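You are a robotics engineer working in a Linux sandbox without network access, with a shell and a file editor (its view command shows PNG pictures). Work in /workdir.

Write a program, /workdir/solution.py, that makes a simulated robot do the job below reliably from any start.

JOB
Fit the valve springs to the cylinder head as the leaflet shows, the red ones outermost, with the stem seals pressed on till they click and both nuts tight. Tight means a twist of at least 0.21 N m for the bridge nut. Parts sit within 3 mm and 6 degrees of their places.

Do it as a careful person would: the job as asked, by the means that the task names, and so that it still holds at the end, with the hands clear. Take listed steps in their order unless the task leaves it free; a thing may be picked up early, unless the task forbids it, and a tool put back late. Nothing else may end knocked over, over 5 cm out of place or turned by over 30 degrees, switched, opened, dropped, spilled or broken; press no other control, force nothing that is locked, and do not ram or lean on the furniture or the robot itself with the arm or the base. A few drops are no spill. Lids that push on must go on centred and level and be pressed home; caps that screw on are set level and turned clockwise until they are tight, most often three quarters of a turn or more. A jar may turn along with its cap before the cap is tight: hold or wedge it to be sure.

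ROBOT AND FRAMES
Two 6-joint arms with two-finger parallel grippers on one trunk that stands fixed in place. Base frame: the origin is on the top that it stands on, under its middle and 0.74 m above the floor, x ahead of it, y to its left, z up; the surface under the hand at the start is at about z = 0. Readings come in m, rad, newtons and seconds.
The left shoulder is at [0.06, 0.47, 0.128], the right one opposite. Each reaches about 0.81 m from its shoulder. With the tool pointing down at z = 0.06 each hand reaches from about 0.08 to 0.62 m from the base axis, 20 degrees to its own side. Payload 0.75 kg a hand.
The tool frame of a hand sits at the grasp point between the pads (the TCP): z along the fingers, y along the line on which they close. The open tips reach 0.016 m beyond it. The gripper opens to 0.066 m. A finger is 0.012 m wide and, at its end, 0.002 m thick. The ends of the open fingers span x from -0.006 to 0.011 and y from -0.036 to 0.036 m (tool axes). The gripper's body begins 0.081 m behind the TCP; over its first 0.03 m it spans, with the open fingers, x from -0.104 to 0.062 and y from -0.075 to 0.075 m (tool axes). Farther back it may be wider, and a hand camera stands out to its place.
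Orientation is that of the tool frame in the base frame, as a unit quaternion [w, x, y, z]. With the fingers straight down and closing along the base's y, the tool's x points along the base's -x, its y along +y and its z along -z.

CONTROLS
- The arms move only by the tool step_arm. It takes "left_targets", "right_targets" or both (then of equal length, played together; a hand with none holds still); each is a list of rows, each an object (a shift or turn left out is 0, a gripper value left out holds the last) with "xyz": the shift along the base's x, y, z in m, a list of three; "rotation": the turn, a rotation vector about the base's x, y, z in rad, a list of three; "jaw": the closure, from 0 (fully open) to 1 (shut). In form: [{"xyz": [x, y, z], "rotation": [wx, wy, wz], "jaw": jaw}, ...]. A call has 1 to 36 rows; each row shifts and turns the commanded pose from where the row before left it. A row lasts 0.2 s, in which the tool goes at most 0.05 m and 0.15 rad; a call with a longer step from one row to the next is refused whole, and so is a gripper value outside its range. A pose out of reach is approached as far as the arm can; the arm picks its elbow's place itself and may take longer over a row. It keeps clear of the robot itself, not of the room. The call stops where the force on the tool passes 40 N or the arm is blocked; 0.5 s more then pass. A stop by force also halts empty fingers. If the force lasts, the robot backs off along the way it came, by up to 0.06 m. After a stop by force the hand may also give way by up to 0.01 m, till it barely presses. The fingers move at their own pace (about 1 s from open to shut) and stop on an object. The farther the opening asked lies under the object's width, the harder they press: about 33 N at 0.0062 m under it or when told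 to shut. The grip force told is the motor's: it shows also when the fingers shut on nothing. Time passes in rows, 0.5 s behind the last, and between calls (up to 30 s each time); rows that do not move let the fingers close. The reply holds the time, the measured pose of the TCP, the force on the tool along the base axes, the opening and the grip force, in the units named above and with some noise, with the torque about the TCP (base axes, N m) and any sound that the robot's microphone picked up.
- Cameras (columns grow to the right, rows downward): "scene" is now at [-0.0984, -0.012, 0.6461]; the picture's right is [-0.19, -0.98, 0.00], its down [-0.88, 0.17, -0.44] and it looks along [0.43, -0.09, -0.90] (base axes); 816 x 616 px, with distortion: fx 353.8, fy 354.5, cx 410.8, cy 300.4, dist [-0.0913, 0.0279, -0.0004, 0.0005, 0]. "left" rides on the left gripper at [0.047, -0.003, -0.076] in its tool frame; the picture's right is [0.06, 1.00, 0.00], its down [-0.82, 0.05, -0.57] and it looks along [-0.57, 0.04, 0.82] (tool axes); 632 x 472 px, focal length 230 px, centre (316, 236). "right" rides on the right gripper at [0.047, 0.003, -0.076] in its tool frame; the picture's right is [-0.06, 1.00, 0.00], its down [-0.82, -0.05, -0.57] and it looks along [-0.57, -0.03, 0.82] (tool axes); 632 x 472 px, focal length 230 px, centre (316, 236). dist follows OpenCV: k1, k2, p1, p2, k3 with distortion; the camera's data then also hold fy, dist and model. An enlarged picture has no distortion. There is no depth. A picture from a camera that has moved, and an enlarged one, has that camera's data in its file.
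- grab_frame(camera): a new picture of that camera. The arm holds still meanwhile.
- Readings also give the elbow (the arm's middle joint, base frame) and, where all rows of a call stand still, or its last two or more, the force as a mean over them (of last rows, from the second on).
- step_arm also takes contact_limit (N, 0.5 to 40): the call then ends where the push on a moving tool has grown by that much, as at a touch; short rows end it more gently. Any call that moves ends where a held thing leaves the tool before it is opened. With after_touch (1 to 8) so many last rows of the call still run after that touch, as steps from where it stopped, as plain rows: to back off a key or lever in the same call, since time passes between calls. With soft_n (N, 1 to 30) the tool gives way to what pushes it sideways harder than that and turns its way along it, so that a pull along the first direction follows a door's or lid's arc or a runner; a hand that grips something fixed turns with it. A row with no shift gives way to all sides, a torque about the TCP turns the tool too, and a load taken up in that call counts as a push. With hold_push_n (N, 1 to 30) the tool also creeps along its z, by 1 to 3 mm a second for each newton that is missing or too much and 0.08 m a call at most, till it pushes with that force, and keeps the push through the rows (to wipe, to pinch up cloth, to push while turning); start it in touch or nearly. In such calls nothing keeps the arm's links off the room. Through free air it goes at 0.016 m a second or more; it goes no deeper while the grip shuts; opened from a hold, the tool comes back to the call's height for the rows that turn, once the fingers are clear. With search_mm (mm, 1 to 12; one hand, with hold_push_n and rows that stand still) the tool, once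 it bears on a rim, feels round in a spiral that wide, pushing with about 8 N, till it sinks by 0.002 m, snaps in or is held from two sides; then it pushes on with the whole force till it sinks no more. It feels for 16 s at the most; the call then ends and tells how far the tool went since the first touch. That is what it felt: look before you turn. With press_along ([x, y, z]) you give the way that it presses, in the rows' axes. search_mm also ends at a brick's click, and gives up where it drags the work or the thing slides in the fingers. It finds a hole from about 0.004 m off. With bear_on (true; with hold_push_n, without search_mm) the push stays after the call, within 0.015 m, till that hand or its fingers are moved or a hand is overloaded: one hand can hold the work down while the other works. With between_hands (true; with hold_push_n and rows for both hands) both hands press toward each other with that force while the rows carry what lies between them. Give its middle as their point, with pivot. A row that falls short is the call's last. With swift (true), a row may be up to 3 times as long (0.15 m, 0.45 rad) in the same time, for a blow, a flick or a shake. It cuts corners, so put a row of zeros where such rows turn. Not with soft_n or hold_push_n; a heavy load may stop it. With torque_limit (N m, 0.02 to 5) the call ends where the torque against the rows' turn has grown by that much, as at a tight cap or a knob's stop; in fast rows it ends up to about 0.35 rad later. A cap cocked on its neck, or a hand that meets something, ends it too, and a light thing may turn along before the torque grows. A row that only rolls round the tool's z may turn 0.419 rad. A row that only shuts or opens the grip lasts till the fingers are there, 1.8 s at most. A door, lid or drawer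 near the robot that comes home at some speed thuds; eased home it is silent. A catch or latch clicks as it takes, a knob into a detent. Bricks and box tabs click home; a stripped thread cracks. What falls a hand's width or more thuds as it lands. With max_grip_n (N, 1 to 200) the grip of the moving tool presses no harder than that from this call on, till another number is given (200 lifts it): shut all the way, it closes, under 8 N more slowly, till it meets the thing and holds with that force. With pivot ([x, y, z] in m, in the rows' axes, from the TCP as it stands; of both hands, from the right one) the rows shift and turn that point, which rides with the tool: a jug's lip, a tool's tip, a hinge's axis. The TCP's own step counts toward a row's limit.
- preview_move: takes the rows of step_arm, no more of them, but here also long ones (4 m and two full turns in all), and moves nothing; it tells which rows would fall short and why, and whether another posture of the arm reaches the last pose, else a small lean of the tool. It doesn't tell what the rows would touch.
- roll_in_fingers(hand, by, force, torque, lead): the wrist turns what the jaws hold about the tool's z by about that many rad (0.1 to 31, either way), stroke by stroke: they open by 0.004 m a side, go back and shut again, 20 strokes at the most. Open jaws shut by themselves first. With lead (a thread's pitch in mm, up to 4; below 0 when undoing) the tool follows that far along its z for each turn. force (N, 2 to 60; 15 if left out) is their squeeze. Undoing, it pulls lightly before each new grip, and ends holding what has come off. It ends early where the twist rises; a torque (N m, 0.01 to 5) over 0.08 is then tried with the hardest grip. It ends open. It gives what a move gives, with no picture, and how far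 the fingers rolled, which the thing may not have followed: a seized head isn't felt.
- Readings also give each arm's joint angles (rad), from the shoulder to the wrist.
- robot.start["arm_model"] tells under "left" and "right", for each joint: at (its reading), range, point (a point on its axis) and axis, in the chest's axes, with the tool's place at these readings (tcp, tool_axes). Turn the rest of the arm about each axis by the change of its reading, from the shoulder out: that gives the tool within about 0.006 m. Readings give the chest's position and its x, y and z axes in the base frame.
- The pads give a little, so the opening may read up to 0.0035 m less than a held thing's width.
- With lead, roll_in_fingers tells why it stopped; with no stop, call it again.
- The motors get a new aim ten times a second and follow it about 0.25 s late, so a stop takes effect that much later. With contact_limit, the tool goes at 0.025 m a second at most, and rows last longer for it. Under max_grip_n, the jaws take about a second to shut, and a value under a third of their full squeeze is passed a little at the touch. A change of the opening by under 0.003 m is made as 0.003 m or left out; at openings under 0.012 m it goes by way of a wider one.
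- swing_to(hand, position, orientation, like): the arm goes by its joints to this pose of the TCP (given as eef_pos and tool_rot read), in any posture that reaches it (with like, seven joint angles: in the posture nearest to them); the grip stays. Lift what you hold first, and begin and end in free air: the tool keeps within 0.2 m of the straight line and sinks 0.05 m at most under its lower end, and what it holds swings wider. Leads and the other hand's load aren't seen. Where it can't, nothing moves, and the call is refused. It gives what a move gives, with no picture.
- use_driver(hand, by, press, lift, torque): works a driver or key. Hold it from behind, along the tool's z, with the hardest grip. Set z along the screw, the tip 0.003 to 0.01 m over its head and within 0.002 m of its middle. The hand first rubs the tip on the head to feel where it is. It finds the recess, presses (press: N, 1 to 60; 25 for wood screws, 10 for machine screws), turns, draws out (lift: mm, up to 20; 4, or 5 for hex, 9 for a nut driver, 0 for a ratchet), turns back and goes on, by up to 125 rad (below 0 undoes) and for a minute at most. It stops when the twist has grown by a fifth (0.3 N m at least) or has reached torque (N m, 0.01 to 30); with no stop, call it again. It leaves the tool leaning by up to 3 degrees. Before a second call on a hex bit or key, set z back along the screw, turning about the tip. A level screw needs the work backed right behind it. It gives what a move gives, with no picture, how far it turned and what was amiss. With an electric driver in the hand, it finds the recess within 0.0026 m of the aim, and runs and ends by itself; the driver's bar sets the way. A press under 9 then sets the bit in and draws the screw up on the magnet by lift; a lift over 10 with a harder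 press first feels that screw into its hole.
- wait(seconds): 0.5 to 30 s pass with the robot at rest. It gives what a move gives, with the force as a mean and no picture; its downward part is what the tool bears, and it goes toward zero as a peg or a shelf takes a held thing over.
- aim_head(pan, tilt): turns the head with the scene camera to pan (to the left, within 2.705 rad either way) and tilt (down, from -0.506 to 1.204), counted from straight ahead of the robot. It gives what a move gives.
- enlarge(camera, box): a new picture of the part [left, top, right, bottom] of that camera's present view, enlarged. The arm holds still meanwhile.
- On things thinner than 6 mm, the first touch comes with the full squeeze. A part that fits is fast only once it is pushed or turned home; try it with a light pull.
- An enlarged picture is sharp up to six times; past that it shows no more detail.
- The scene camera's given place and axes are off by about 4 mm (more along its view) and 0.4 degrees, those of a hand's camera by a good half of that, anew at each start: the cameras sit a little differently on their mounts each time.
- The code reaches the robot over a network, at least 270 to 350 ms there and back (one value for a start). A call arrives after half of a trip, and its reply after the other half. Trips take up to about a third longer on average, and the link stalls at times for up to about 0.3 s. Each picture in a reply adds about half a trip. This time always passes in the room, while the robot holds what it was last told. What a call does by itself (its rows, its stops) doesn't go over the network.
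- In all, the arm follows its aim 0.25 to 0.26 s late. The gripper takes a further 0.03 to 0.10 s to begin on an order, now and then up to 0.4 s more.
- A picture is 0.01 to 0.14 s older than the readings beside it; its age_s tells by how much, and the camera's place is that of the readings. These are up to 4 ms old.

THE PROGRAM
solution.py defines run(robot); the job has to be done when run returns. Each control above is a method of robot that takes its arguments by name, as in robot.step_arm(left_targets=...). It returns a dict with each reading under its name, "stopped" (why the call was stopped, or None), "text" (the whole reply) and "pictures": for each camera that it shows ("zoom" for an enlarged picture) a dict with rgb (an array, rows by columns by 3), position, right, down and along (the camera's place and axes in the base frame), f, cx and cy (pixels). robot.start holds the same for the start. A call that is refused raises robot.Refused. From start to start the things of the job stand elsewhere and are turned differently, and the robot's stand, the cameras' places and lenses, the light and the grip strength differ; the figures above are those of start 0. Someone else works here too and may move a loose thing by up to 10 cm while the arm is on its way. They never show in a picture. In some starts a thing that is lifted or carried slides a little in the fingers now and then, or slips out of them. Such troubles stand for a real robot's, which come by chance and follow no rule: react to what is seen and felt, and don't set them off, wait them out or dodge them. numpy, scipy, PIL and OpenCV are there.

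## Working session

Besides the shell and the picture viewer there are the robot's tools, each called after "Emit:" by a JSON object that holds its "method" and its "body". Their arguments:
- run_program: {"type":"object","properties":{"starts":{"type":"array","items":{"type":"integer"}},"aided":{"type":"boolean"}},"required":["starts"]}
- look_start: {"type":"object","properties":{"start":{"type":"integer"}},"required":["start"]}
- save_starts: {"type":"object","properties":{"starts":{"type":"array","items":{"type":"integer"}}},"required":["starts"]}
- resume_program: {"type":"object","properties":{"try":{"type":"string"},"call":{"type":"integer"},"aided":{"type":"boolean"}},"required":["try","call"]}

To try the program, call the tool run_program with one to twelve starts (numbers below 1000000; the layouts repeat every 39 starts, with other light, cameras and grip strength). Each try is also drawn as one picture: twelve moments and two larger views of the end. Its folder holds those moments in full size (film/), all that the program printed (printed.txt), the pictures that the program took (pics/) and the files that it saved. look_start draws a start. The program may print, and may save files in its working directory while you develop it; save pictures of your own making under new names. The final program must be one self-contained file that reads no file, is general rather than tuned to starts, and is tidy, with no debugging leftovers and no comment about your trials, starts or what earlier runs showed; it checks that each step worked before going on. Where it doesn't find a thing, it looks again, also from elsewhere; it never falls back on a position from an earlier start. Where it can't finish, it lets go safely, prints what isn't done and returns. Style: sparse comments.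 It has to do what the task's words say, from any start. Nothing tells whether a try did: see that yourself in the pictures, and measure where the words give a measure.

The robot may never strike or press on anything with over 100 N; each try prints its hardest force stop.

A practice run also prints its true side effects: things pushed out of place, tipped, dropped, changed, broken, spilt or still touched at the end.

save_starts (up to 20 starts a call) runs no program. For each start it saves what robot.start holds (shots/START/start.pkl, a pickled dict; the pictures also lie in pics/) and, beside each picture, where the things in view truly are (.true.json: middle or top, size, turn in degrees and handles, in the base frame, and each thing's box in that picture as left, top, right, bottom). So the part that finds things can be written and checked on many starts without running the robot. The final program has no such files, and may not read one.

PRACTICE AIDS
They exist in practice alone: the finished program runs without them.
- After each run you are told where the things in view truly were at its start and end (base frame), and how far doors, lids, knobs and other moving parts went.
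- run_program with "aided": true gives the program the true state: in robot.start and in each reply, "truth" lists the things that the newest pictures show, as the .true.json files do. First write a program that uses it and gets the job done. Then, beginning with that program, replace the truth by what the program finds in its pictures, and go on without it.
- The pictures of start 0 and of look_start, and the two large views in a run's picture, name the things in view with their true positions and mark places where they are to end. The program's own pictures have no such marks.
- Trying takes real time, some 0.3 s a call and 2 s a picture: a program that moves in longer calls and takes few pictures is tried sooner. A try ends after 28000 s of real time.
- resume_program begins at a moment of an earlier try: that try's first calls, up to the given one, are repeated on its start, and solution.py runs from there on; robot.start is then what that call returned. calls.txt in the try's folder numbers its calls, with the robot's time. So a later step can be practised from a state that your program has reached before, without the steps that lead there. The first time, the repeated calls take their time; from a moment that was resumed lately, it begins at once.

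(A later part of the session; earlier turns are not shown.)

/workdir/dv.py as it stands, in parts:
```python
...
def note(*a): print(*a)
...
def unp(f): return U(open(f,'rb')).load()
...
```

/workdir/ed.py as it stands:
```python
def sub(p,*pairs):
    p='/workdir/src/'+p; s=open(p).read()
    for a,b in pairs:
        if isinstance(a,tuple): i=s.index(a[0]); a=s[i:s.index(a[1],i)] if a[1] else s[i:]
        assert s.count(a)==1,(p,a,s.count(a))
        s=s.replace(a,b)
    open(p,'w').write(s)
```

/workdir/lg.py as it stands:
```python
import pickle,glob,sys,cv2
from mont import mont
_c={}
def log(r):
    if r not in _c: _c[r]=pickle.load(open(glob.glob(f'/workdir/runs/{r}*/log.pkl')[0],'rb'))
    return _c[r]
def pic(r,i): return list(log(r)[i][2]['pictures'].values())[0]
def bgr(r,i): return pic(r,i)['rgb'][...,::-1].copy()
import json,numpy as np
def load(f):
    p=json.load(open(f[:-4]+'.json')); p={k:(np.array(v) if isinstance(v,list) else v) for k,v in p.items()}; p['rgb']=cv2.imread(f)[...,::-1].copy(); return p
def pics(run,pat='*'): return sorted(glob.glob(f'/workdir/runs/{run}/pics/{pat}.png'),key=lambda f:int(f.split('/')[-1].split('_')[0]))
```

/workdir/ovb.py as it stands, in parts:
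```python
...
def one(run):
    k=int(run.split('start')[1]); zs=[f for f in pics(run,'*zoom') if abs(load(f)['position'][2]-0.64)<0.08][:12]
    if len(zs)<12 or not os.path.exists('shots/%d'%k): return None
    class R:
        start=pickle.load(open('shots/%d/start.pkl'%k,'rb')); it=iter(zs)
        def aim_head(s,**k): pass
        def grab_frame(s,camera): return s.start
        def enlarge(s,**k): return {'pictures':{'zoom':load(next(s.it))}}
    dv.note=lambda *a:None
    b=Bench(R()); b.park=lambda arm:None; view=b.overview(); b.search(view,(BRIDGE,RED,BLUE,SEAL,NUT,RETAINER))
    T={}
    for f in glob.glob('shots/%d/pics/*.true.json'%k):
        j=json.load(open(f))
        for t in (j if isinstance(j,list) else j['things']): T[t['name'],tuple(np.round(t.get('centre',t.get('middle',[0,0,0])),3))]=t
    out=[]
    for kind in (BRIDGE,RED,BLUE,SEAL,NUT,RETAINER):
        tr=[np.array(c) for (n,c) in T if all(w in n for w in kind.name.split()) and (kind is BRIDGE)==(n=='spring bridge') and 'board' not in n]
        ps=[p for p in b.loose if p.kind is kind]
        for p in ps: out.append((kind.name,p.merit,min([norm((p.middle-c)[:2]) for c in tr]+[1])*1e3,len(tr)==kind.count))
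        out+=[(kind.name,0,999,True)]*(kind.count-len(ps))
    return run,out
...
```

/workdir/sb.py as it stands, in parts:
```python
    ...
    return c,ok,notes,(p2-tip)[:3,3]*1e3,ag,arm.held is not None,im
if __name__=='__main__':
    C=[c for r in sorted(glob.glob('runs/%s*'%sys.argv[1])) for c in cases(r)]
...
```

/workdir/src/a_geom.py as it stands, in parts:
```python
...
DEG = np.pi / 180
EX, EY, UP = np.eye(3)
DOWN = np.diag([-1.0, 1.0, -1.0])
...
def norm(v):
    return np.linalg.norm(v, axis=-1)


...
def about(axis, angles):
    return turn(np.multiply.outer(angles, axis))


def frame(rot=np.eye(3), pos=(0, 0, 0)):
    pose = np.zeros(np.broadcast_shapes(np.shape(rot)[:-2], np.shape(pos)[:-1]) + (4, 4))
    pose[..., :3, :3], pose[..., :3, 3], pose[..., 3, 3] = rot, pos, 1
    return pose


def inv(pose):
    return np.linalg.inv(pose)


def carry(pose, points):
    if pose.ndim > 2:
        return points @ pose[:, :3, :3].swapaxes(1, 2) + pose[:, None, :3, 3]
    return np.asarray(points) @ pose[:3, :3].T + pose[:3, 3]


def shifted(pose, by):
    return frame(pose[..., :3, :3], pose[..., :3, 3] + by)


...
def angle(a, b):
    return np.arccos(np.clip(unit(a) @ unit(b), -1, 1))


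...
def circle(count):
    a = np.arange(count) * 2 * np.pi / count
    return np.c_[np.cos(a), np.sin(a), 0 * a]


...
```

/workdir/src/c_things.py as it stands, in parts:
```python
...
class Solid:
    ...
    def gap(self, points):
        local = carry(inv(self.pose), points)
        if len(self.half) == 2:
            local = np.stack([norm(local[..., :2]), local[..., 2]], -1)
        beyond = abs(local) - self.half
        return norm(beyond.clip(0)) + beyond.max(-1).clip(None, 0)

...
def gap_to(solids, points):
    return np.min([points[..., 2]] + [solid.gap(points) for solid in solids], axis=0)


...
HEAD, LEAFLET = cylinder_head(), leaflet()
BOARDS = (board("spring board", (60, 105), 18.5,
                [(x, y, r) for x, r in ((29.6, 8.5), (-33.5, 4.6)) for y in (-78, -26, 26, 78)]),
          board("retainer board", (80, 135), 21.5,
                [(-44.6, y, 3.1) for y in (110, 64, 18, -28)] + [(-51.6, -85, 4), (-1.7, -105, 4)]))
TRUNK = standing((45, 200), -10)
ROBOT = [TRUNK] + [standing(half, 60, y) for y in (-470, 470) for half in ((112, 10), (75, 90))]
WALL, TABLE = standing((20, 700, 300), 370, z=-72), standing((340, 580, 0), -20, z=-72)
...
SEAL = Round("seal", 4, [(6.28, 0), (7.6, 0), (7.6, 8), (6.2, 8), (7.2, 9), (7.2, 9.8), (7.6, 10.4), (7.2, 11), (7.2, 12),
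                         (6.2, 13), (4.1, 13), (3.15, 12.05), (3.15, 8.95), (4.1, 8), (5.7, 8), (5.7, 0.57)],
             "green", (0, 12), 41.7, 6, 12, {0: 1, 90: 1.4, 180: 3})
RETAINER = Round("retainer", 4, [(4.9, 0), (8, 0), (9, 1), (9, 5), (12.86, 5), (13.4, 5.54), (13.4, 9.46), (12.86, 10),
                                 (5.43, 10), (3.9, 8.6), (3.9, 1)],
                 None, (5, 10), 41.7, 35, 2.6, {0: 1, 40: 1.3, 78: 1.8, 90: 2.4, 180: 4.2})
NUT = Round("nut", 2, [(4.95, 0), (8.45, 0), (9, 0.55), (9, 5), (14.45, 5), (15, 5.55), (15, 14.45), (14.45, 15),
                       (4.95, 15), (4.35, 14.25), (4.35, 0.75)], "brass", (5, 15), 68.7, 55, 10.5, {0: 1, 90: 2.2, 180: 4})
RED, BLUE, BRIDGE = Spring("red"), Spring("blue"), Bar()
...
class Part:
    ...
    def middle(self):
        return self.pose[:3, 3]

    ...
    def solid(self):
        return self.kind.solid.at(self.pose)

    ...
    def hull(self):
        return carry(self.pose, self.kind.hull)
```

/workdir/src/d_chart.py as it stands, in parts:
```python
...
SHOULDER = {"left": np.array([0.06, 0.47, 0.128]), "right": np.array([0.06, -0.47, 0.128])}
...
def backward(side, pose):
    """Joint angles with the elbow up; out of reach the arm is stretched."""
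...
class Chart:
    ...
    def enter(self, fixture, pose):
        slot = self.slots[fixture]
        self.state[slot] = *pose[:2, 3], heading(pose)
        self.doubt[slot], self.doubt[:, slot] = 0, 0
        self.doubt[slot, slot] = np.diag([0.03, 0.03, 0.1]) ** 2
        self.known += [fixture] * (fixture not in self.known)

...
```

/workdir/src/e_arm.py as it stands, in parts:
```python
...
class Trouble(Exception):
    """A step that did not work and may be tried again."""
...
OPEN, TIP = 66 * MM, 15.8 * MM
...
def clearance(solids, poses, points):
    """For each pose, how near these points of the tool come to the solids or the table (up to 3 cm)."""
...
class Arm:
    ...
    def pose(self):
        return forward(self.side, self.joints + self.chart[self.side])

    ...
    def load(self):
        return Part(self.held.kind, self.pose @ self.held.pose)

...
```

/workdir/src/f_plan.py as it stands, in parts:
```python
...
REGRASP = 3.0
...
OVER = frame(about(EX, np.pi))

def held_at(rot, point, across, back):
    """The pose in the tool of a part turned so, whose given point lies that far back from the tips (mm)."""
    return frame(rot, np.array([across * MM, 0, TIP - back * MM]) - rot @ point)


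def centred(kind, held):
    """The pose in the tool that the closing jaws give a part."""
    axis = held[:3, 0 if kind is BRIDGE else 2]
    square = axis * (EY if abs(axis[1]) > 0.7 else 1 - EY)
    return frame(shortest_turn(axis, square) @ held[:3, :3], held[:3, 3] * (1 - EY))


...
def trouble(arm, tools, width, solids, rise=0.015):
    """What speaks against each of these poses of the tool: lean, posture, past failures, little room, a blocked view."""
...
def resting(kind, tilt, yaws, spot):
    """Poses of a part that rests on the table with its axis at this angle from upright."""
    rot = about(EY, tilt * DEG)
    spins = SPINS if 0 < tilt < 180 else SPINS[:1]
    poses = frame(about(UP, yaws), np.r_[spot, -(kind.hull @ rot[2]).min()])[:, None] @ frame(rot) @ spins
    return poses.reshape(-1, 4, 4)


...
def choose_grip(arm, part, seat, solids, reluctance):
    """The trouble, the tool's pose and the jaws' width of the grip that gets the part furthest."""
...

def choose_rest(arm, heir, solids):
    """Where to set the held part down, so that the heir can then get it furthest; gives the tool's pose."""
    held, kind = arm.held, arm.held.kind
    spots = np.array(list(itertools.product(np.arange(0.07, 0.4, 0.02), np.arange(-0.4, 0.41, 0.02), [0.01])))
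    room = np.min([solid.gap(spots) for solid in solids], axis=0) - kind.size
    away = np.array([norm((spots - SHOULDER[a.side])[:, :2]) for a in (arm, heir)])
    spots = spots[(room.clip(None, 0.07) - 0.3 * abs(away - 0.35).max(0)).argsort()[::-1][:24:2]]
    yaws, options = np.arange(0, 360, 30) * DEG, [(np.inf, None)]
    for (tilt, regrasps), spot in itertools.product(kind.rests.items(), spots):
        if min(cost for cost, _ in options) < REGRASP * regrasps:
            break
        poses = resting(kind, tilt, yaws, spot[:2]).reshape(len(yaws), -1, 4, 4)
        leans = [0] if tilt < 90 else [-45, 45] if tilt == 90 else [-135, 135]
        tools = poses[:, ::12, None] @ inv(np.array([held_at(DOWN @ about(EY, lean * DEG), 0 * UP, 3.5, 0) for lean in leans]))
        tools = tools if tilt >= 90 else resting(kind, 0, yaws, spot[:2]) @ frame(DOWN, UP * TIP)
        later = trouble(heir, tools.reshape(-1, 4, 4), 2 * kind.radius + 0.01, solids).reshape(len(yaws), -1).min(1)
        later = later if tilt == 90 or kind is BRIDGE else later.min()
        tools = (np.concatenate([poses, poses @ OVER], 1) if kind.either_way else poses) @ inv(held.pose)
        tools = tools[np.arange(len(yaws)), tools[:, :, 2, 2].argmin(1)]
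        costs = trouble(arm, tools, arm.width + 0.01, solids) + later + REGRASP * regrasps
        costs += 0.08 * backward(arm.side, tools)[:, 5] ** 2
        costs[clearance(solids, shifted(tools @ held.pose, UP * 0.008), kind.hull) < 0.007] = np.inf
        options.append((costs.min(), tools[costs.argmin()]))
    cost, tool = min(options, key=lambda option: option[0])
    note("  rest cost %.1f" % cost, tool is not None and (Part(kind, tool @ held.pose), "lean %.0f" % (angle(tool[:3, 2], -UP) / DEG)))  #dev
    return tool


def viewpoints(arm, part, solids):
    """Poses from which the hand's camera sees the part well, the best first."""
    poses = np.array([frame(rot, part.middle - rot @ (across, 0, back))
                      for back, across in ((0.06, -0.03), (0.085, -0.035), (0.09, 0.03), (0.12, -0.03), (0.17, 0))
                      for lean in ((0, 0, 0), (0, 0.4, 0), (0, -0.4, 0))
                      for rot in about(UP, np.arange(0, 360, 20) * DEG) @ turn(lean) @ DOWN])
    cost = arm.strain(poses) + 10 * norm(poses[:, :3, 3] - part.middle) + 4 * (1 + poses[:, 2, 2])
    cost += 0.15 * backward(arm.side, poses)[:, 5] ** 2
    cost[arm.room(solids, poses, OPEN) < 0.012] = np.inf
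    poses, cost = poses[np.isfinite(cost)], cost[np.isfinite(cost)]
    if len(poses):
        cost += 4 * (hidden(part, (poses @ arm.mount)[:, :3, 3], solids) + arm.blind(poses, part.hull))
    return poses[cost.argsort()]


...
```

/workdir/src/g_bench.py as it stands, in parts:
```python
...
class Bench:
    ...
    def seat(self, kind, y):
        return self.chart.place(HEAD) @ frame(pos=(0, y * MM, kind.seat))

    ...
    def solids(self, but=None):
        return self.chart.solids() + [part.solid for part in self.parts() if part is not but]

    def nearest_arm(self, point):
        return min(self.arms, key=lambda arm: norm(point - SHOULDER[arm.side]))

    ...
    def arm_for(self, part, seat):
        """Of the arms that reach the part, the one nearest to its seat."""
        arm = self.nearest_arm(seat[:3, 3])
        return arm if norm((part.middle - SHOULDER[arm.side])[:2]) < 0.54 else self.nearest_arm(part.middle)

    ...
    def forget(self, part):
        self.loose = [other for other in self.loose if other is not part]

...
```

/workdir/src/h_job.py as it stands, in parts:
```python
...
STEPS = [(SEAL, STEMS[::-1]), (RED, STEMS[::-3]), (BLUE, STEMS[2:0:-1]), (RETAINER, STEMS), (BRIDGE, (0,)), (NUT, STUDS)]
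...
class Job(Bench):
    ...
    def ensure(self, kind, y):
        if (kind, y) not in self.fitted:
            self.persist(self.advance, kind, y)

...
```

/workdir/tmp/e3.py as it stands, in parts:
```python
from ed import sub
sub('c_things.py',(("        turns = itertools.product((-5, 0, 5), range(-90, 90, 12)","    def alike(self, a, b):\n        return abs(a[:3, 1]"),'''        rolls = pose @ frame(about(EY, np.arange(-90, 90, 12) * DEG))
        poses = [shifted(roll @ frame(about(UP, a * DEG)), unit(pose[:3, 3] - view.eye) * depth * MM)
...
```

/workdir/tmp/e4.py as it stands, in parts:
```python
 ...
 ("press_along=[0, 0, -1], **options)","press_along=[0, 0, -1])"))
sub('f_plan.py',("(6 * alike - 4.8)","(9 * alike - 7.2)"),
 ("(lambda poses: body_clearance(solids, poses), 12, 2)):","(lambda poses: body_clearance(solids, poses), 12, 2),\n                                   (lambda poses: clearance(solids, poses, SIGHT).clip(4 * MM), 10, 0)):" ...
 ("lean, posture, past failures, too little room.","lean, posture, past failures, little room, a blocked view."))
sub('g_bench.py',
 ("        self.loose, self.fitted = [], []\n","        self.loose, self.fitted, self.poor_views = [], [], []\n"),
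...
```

```bash
cd /workdir && cp -r src old/c7 && cat > tmp/edit1.py <<'E'
from ed import sub
sub('f_plan.py',
(('def choose_rest(', 'def viewpoints('), '''def free_spots(kind, arms, solids):
    """Places on the table, well apart; first those with room and in easy reach of these arms."""
    spots = np.array(list(itertools.product(np.arange(0.07, 0.5, 0.01), np.arange(-0.5, 0.51, 0.01), [0.01])))
    room = np.min([solid.gap(spots) for solid in solids], axis=0) - kind.radius
    away = np.array([norm((spots - SHOULDER[arm.side])[:, :2]) for arm in arms])
    ease = np.minimum(room - kind.size + kind.radius, 0.06) - 0.3 * abs(away - 0.35).max(0)
    ease[(room < 0.015) | (away[0] > 0.6)] = -np.inf
    while np.isfinite(ease.max()):
        spot = spots[ease.argmax()]
        ease[norm(spots - spot) < 0.045] = -np.inf
        yield spot


def rest_at(arm, heir, spot, tilt, solids):
    """The trouble of setting the held part down there and of the heir's next grip, and the tool's pose."""
    held, kind, yaws = arm.held, arm.held.kind, np.arange(0, 360, 30) * DEG
    poses = resting(kind, tilt, yaws, spot[:2]).reshape(len(yaws), -1, 4, 4)
    if tilt < 90:
        tools = poses @ frame(DOWN, UP * TIP)
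    else:
        leans = np.array([-1, 1]) * (tilt - 45) * DEG
        tools = poses[:, ::12, None] @ inv(np.array([held_at(DOWN @ about(EY, a), 0 * UP, 3.5, 0) for a in leans]))
    later = trouble(heir, tools.reshape(-1, 4, 4), 2 * kind.radius + 0.01, solids).reshape(len(yaws), -1).min(1)
    tools = (np.concatenate([poses, poses @ OVER], 1) if kind.either_way else poses) @ inv(held.pose)
    tools = tools[np.arange(len(yaws)), tools[:, :, 2, 2].argmin(1)]
    costs = trouble(arm, tools, arm.width + 0.01, solids) + (later if tilt == 90 or kind is BRIDGE else later.min())
    costs += 0.08 * backward(arm.side, tools)[:, 5] ** 2
    costs[clearance(solids, shifted(tools @ held.pose, UP * 0.008), kind.hull) < 0.007] = np.inf
    return costs.min(), tools[costs.argmin()]


def choose_rest(arm, heir, solids):
    """Where to set the held part down, so that the heir or else the arm gets it furthest; gives the tool's pose."""
    kind, options = arm.held.kind, [(np.inf, None)]
    for taker, detour in ((heir, 0), (arm, 1))[:1 + (heir is not arm)]:
        spots = [spot for spot in free_spots(kind, (arm, taker), solids) if reaches(taker, spot)][:30]
        for (tilt, regrasps), spot in itertools.product(kind.rests.items(), spots):
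            least = REGRASP * (regrasps + detour)
            if min(cost for cost, _ in options) > least + 0.5 and (taker is heir or not reaches(heir, spot)):
                cost, tool = rest_at(arm, taker, spot, tilt, solids)
                options.append((cost + least, tool))
    cost, tool = min(options, key=lambda option: option[0])
    note("  rest cost %.1f" % cost, tool is not None and (Part(kind, tool @ arm.held.pose), "lean %.0f" % (angle(tool[:3, 2], -UP) / DEG)))  #dev
    return tool


'''),
('''def held_at(''','''def reaches(arm, point):
    return norm((point - SHOULDER[arm.side])[:2]) < 0.54


def held_at('''))
sub('g_bench.py',('return arm if norm((part.middle - SHOULDER[arm.side])[:2]) < 0.54 else','return arm if reaches(arm, part.middle) else'))
sub('c_things.py',('(75, 90)','(82, 90)'))
E
./py tmp/edit1.py; cat > tmp/rest.py <<'E'
from dv import *
for f,kind,y in (('runs/024_start20/cp_adv_seal-75_2.pkl',SEAL,-75),('runs/024_start18/cp_adv_nut113_2.pkl',NUT,113)):
    job,n,_=unp(f); arm=next(a for a in job.arms if a.held); heir=job.nearest_arm(job.seat(kind,y)[:3,3]); S=job.solids()
    print(f,arm.side,heir.side,job.chart[HEAD],arm.held.pose[:3,2],arm.held.middle)
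    t=time.time(); choose_rest(arm,heir,S); print(time.time()-t)
    for taker in (heir,arm):
        sp=[s for s in free_spots(kind,(arm,taker),S) if reaches(taker,s)][:30]
        print(taker.side,len(sp))
        for s in sp[:30]:
            c=[rest_at(arm,taker,s,t,S)[0] for t in kind.rests]
            if np.isfinite(c).any(): print('  ',s[:2],np.round(c,1),end='')
        print()
E
./py tmp/rest.py
```

```text
runs/024_start20/cp_adv_seal-75_2.pkl left right [ 0.278 -0.051 -0.002] [-0.62  -0.017  0.785] [ 0.004 -0.     0.014]
  rest cost 9.2 (seal 0.00 [480.0 460.0 7.6] t90, 'lean 52')
1.9003288745880127
right 8
   [0.15 0.03] [inf inf 4.6]   [ 0.18 -0.07] [inf inf 2.3]
left 30
   [0.41 0.47] [inf 2.1 1.4]   [0.07 0.12] [inf 2.5 1.5]   [0.4  0.39] [inf 2.2 1.4]   [0.14 0.13] [inf inf 1.5]   [0.41 0.34] [inf 3.3 1.4]   [0.44 0.43] [inf 2.1 1.5]   [0.11 0.09] [inf inf 1.5]   [0.37 0.43] [inf 2.6 1.4]   [0.1  0.16] [inf 3.5 1.5]   [0.37 0.5 ] [inf 2.1 1.4]   [0.45 0.5 ] [inf 2.1 1.5]   [0.45 0.38] [inf 2.2 1.5]   [0.42 0.29] [inf 2.2 1.5]   [0.14 0.19] [inf inf 1.4]   [0.41 0.24] [inf 4.1 1.5]   [0.48 0.46] [inf 2.  1.5]   [0.46 0.33] [inf inf 1.5]   [0.33 0.46] [inf 2.7 1.4]   [0.07 0.2 ] [inf 3.  1.5]   [0.1  0.04] [inf inf 3.4]   [0.49 0.41] [inf 2.6 1.5]   [0.32 0.41] [inf 3.1 1.4]   [0.46 0.26] [inf 3.1 1.5]   [0.4  0.19] [inf inf 1.6]   [0.11 0.23] [inf inf 1.4]   [0.3 0.5] [inf 2.4 1.4]   [0.37 0.31] [inf inf 1.4]   [0.15 0.06] [inf inf 1.7]   [0.28 0.44] [inf 3.3 1.5]
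runs/024_start18/cp_adv_nut113_2.pkl right left [0.224 0.    0.002] [ 0.965 -0.003 -0.263] [0.001 0.    0.013]
  rest cost 10.3 (nut 0.00 [420.0 -290.0 15.0] t90, 'lean 16')
1.8510854244232178
left 6

right 30
   [ 0.07 -0.12] [inf 0.7 inf]   [ 0.41 -0.49] [inf 0.7 inf]   [ 0.42 -0.44] [inf 0.7 inf]   [ 0.42 -0.39] [inf 0.7 inf]   [ 0.42 -0.34] [inf 0.7 inf]   [ 0.07 -0.17] [inf 0.8 inf]   [ 0.46 -0.47] [inf 0.7 inf]   [ 0.42 -0.29] [inf 0.7 inf]   [ 0.47 -0.42] [inf 0.7 inf]   [ 0.47 -0.37] [inf 0.7 inf]   [ 0.42 -0.24] [inf 0.7 inf]   [ 0.47 -0.32] [inf 0.7 inf]   [ 0.1  -0.21] [inf 0.9 inf]   [ 0.47 -0.27] [inf 0.7 inf]   [ 0.46 -0.21] [inf 0.7 inf]   [ 0.07 -0.25] [inf 0.9 inf]   [ 0.41 -0.19] [inf 0.7 inf]   [ 0.37 -0.13] [inf 0.7 inf]   [ 0.36 -0.5 ] [inf 0.8 inf]   [ 0.14 -0.18] [inf 0.8 inf]   [ 0.11 -0.28] [inf  1. inf]   [ 0.37 -0.37] [inf 0.7 inf]   [ 0.37 -0.42] [inf 0.8 inf]   [ 0.36 -0.08] [inf 0.7 inf]   [ 0.33 -0.16] [inf 0.7 inf]   [ 0.14 -0.24] [inf 0.9 inf]   [ 0.31 -0.5 ] [inf 0.9 inf]
```

```bash
cd /workdir && ls shots | wc -l; ls shots/0 shots/0/pics | head -20; ./py - <<'E' 2>/dev/null || true
E
cat > tmp/t.py <<'E'
import json,glob
for f in glob.glob('shots/4/pics/*scene*.true.json'):
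    d=json.load(open(f)); d=d if isinstance(d,list) else d.get('things',d)
    for t in d: print({k:v for k,v in t.items() if k!='box'})
E
./py tmp/t.py | cut -c1-200
```

```text
40
shots/0:
pics
start.pkl

shots/0/pics:
000_left.json
000_left.png
000_left.true.json
000_right.json
000_right.png
000_right.true.json
000_scene.json
000_scene.png
000_scene.true.json
{'name': 'red valve spring', 'centre': [0.381, 0.367, 0.034], 'size': [0.026, 0.026, 0.04], 'yaw': -87.0, 'tilt': 0, 'foot_top_z': [0.014, 0.054]}
{'name': 'spring retainer', 'centre': [0.469, -0.178, 0.005], 'size': [0.027, 0.027, 0.01], 'yaw': -6.0, 'tilt': 0, 'foot_top_z': [0.0, 0.01]}
{'name': 'blue valve spring', 'centre': [0.357, 0.205, 0.019], 'size': [0.026, 0.026, 0.04], 'yaw': 126.0, 'tilt': 67, 'foot_top_z': [-0.003, 0.042]}
{'name': 'spring retainer', 'centre': [0.29, -0.364, 0.019], 'size': [0.027, 0.027, 0.01], 'yaw': -91.0, 'tilt': 0, 'foot_top_z': [0.014, 0.024]}
{'name': 'blue valve spring', 'centre': [0.354, 0.294, 0.034], 'size': [0.026, 0.026, 0.04], 'yaw': 27.0, 'tilt': 0, 'foot_top_z': [0.014, 0.054]}
{'name': 'spring retainer', 'centre': [0.328, -0.41, 0.008], 'size': [0.027, 0.027, 0.01], 'yaw': 144.0, 'tilt': 32, 'foot_top_z': [-0.006, 0.022]}
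{'name': 'red valve spring', 'centre': [0.406, 0.215, 0.013], 'size': [0.026, 0.026, 0.04], 'yaw': 173.0, 'tilt': 90, 'foot_top_z': [-0.003, 0.028]}
{'name': 'spring retainer', 'centre': [0.453, -0.13, 0.011], 'size': [0.027, 0.027, 0.01], 'yaw': -97.0, 'tilt': 60, 'foot_top_z': [-0.006, 0.028]}
{'name': 'spring bridge', 'centre': [0.479, -0.354, 0.016], 'size': [0.256, 0.034, 0.01], 'yaw': -4.0, 'tilt': 5, 'foot_top_z': [0.0, 0.032]}
{'name': 'stem seal', 'centre': [0.27, 0.342, 0.007], 'size': [0.016, 0.015, 0.013], 'yaw': -13.0, 'tilt': 180, 'foot_top_z': [0.0, 0.013]}
{'name': 'stem seal', 'centre': [0.28, 0.452, 0.007], 'size': [0.016, 0.015, 0.013], 'yaw': 42.0, 'tilt': 0, 'foot_top_z': [0.0, 0.013]}
{'name': 'stem seal', 'centre': [0.314, 0.271, 0.021], 'size': [0.016, 0.015, 0.013], 'yaw': -56.0, 'tilt': 0, 'foot_top_z': [0.014, 0.027]}
{'name': 'stem seal', 'centre': [0.398, 0.412, 0.021], 'size': [0.016, 0.015, 0.013], 'yaw': -155.0, 'tilt': 0, 'foot_top_z': [0.014, 0.027]}
{'name': 'bridge nut', 'centre': [0.249, -0.385, 0.008], 'size': [0.03, 0.03, 0.015], 'yaw': 2.0, 'tilt': 0, 'foot_top_z': [0.0, 0.015]}
{'name': 'bridge nut', 'centre': [0.366, -0.274, 0.022], 'size': [0.03, 0.03, 0.015], 'yaw': -109.0, 'tilt': 0, 'foot_top_z': [0.014, 0.029]}
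{'name': 'retainer board', 'centre': [0.365, -0.265, 0.011], 'size': [0.27, 0.16, 0.022], 'yaw': -90.0, 'tilt': 0, 'foot_top_z': [0.0, 0.022]}
```

```bash
cd /workdir && cat > plansim.py <<'E'
# planner-only simulation on the true layouts
from dv import *
import json,traceback
def note(*a): pass
def truth(*a): pass
class R:
    Refused=type('Refused',(Exception,),{})
class Sim(Job):
    def examine(s,arm,part): return len(viewpoints(arm,part,s.solids(part)))>0
    def views(s): return iter(())
    def back_off(s,arm): s.log.append('!')
    def take(s,arm,part,seat,reluctance):
        cost,tool,width=choose_grip(arm,part,seat,s.solids(part),reluctance)
        if not np.isfinite(cost):
            s.loose=sorted(s.loose,key=lambda o:o is part); s.log.append('nogrip'); raise Trouble('no grip')
        s.forget(part); arm.held=Part(part.kind,centred(part.kind,inv(tool)@part.pose)); arm.width=width
        s.log.append('%s%.0f'%(arm.side[0],angle(part.pose[:3,2],UP)/DEG)); s.grips+=1
    def put_down(s,arm,heir):
        tool=choose_rest(arm,heir,s.solids())
        if tool is None: s.log.append('norest'); raise Trouble('no rest')
        p=Part(arm.held.kind,tool@arm.held.pose); s.loose.insert(0,p); arm.held=None; s.log.append('(%.0f,%.0f)'%tuple(p.middle[:2]*100))
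    def insert(s,arm,rot,y): arm.held=None; s.log.append('L%.0f'%(angle(rot[:,2],-UP)/DEG))
    def inspect(s,arm,kind,y,h=0): s.fitted.append((kind,y))
def layout(k,seed):
    rng=np.random.default_rng(seed*100+k); r=R(); r.start=pickle.load(open('shots/%d/start.pkl'%k,'rb')); job=Sim(r); T={}
    for f in glob.glob('shots/%d/pics/*.true.json'%k):
        d=json.load(open(f)); d=d if isinstance(d,list) else d.get('things',d)
        for t in d: T[t['name'],tuple(t['centre'])]=t
    F={'twin head':HEAD,'spring board':BOARDS[0],'retainer board':BOARDS[1],'valve spring leaflet':LEAFLET}
    K={'red valve spring':RED,'blue valve spring':BLUE,'spring retainer':RETAINER,'spring bridge':BRIDGE,'stem seal':SEAL,'bridge nut':NUT}
    for t in T.values():
        if t['name'] in F:
            p=frame(about(UP,(t['yaw']+90)*DEG),t['centre']); job.chart.enter(F[t['name']],p@frame(pos=(-0.068*(F[t['name']] is LEAFLET),0,0)))
    for t in T.values():
        if t['name'] in K:
            kind=K[t['name']]; S=job.chart.solids(); c=np.array(t['centre'],float)
            if kind is BRIDGE: poses=[frame(about(UP,(t['yaw']+90)*DEG)@about(ax,s*t['tilt']*DEG),c) for s in (-1,1) for ax in (EX,EY)]
            else: poses=[frame(about(UP,a)@about(EY,t['tilt']*DEG),c) for a in rng.uniform(0,6.3,12)]
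            job.loose.append(Part(kind,max(poses,key=lambda p:min(gap_to(S,carry(p,kind.hull)).min(),-0.0005))))
    job.loose=[job.loose[i] for i in rng.permutation(len(job.loose))]
    if seed>1:
        for p in job.loose:
            if rng.random()<0.3 and p.kind is not BRIDGE:
                for _ in range(20):
                    d=circle(36)[rng.integers(36)]*0.1; q=p.hull+d; q[:,2]-=q[:,2].min()
                    if np.min([s.gap(q).min() for s in job.solids(p)])>0.003: p.pose=shifted(p.pose,d-UP*p.hull[:,2].min()); break
    return job
if __name__=='__main__':
    seed=int(sys.argv[1])
    for k in eval(sys.argv[2]):
        job=layout(k,seed); job.grips=0; out=[]; t0=time.time()
        for kind,places in STEPS:
            for y in places:
                job.log=[]
                try: job.ensure(kind,y)
                except Stuck as e:
                    job.log=job.log[:12]+['STUCK '+str(e)]; job.fitted.append((kind,y))
                    for a in job.arms: a.held=None
                if len(job.log)>4 or '!' in job.log or 'STUCK' in job.log[-1]: out.append('%s%d: %s'%(kind.name[:3],y,' '.join(job.log)))
        print(k,'head',job.chart[HEAD][:2].round(2),'grips',job.grips,'%.0fs'%(time.time()-t0),' | '.join(out),flush=True)
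E
(./py plansim.py 0 "range(0,39,2)" > tmp/ps0.txt 2>&1 &  ./py plansim.py 0 "range(1,39,2)" > tmp/ps1.txt 2>&1; wait) ; cat tmp/ps0.txt tmp/ps1.txt | sort -n | cut -c1-260
```

```text
Still running in the background as job /tmp/bash_jobs.1000/d16afdec367f (pid 9103).
```

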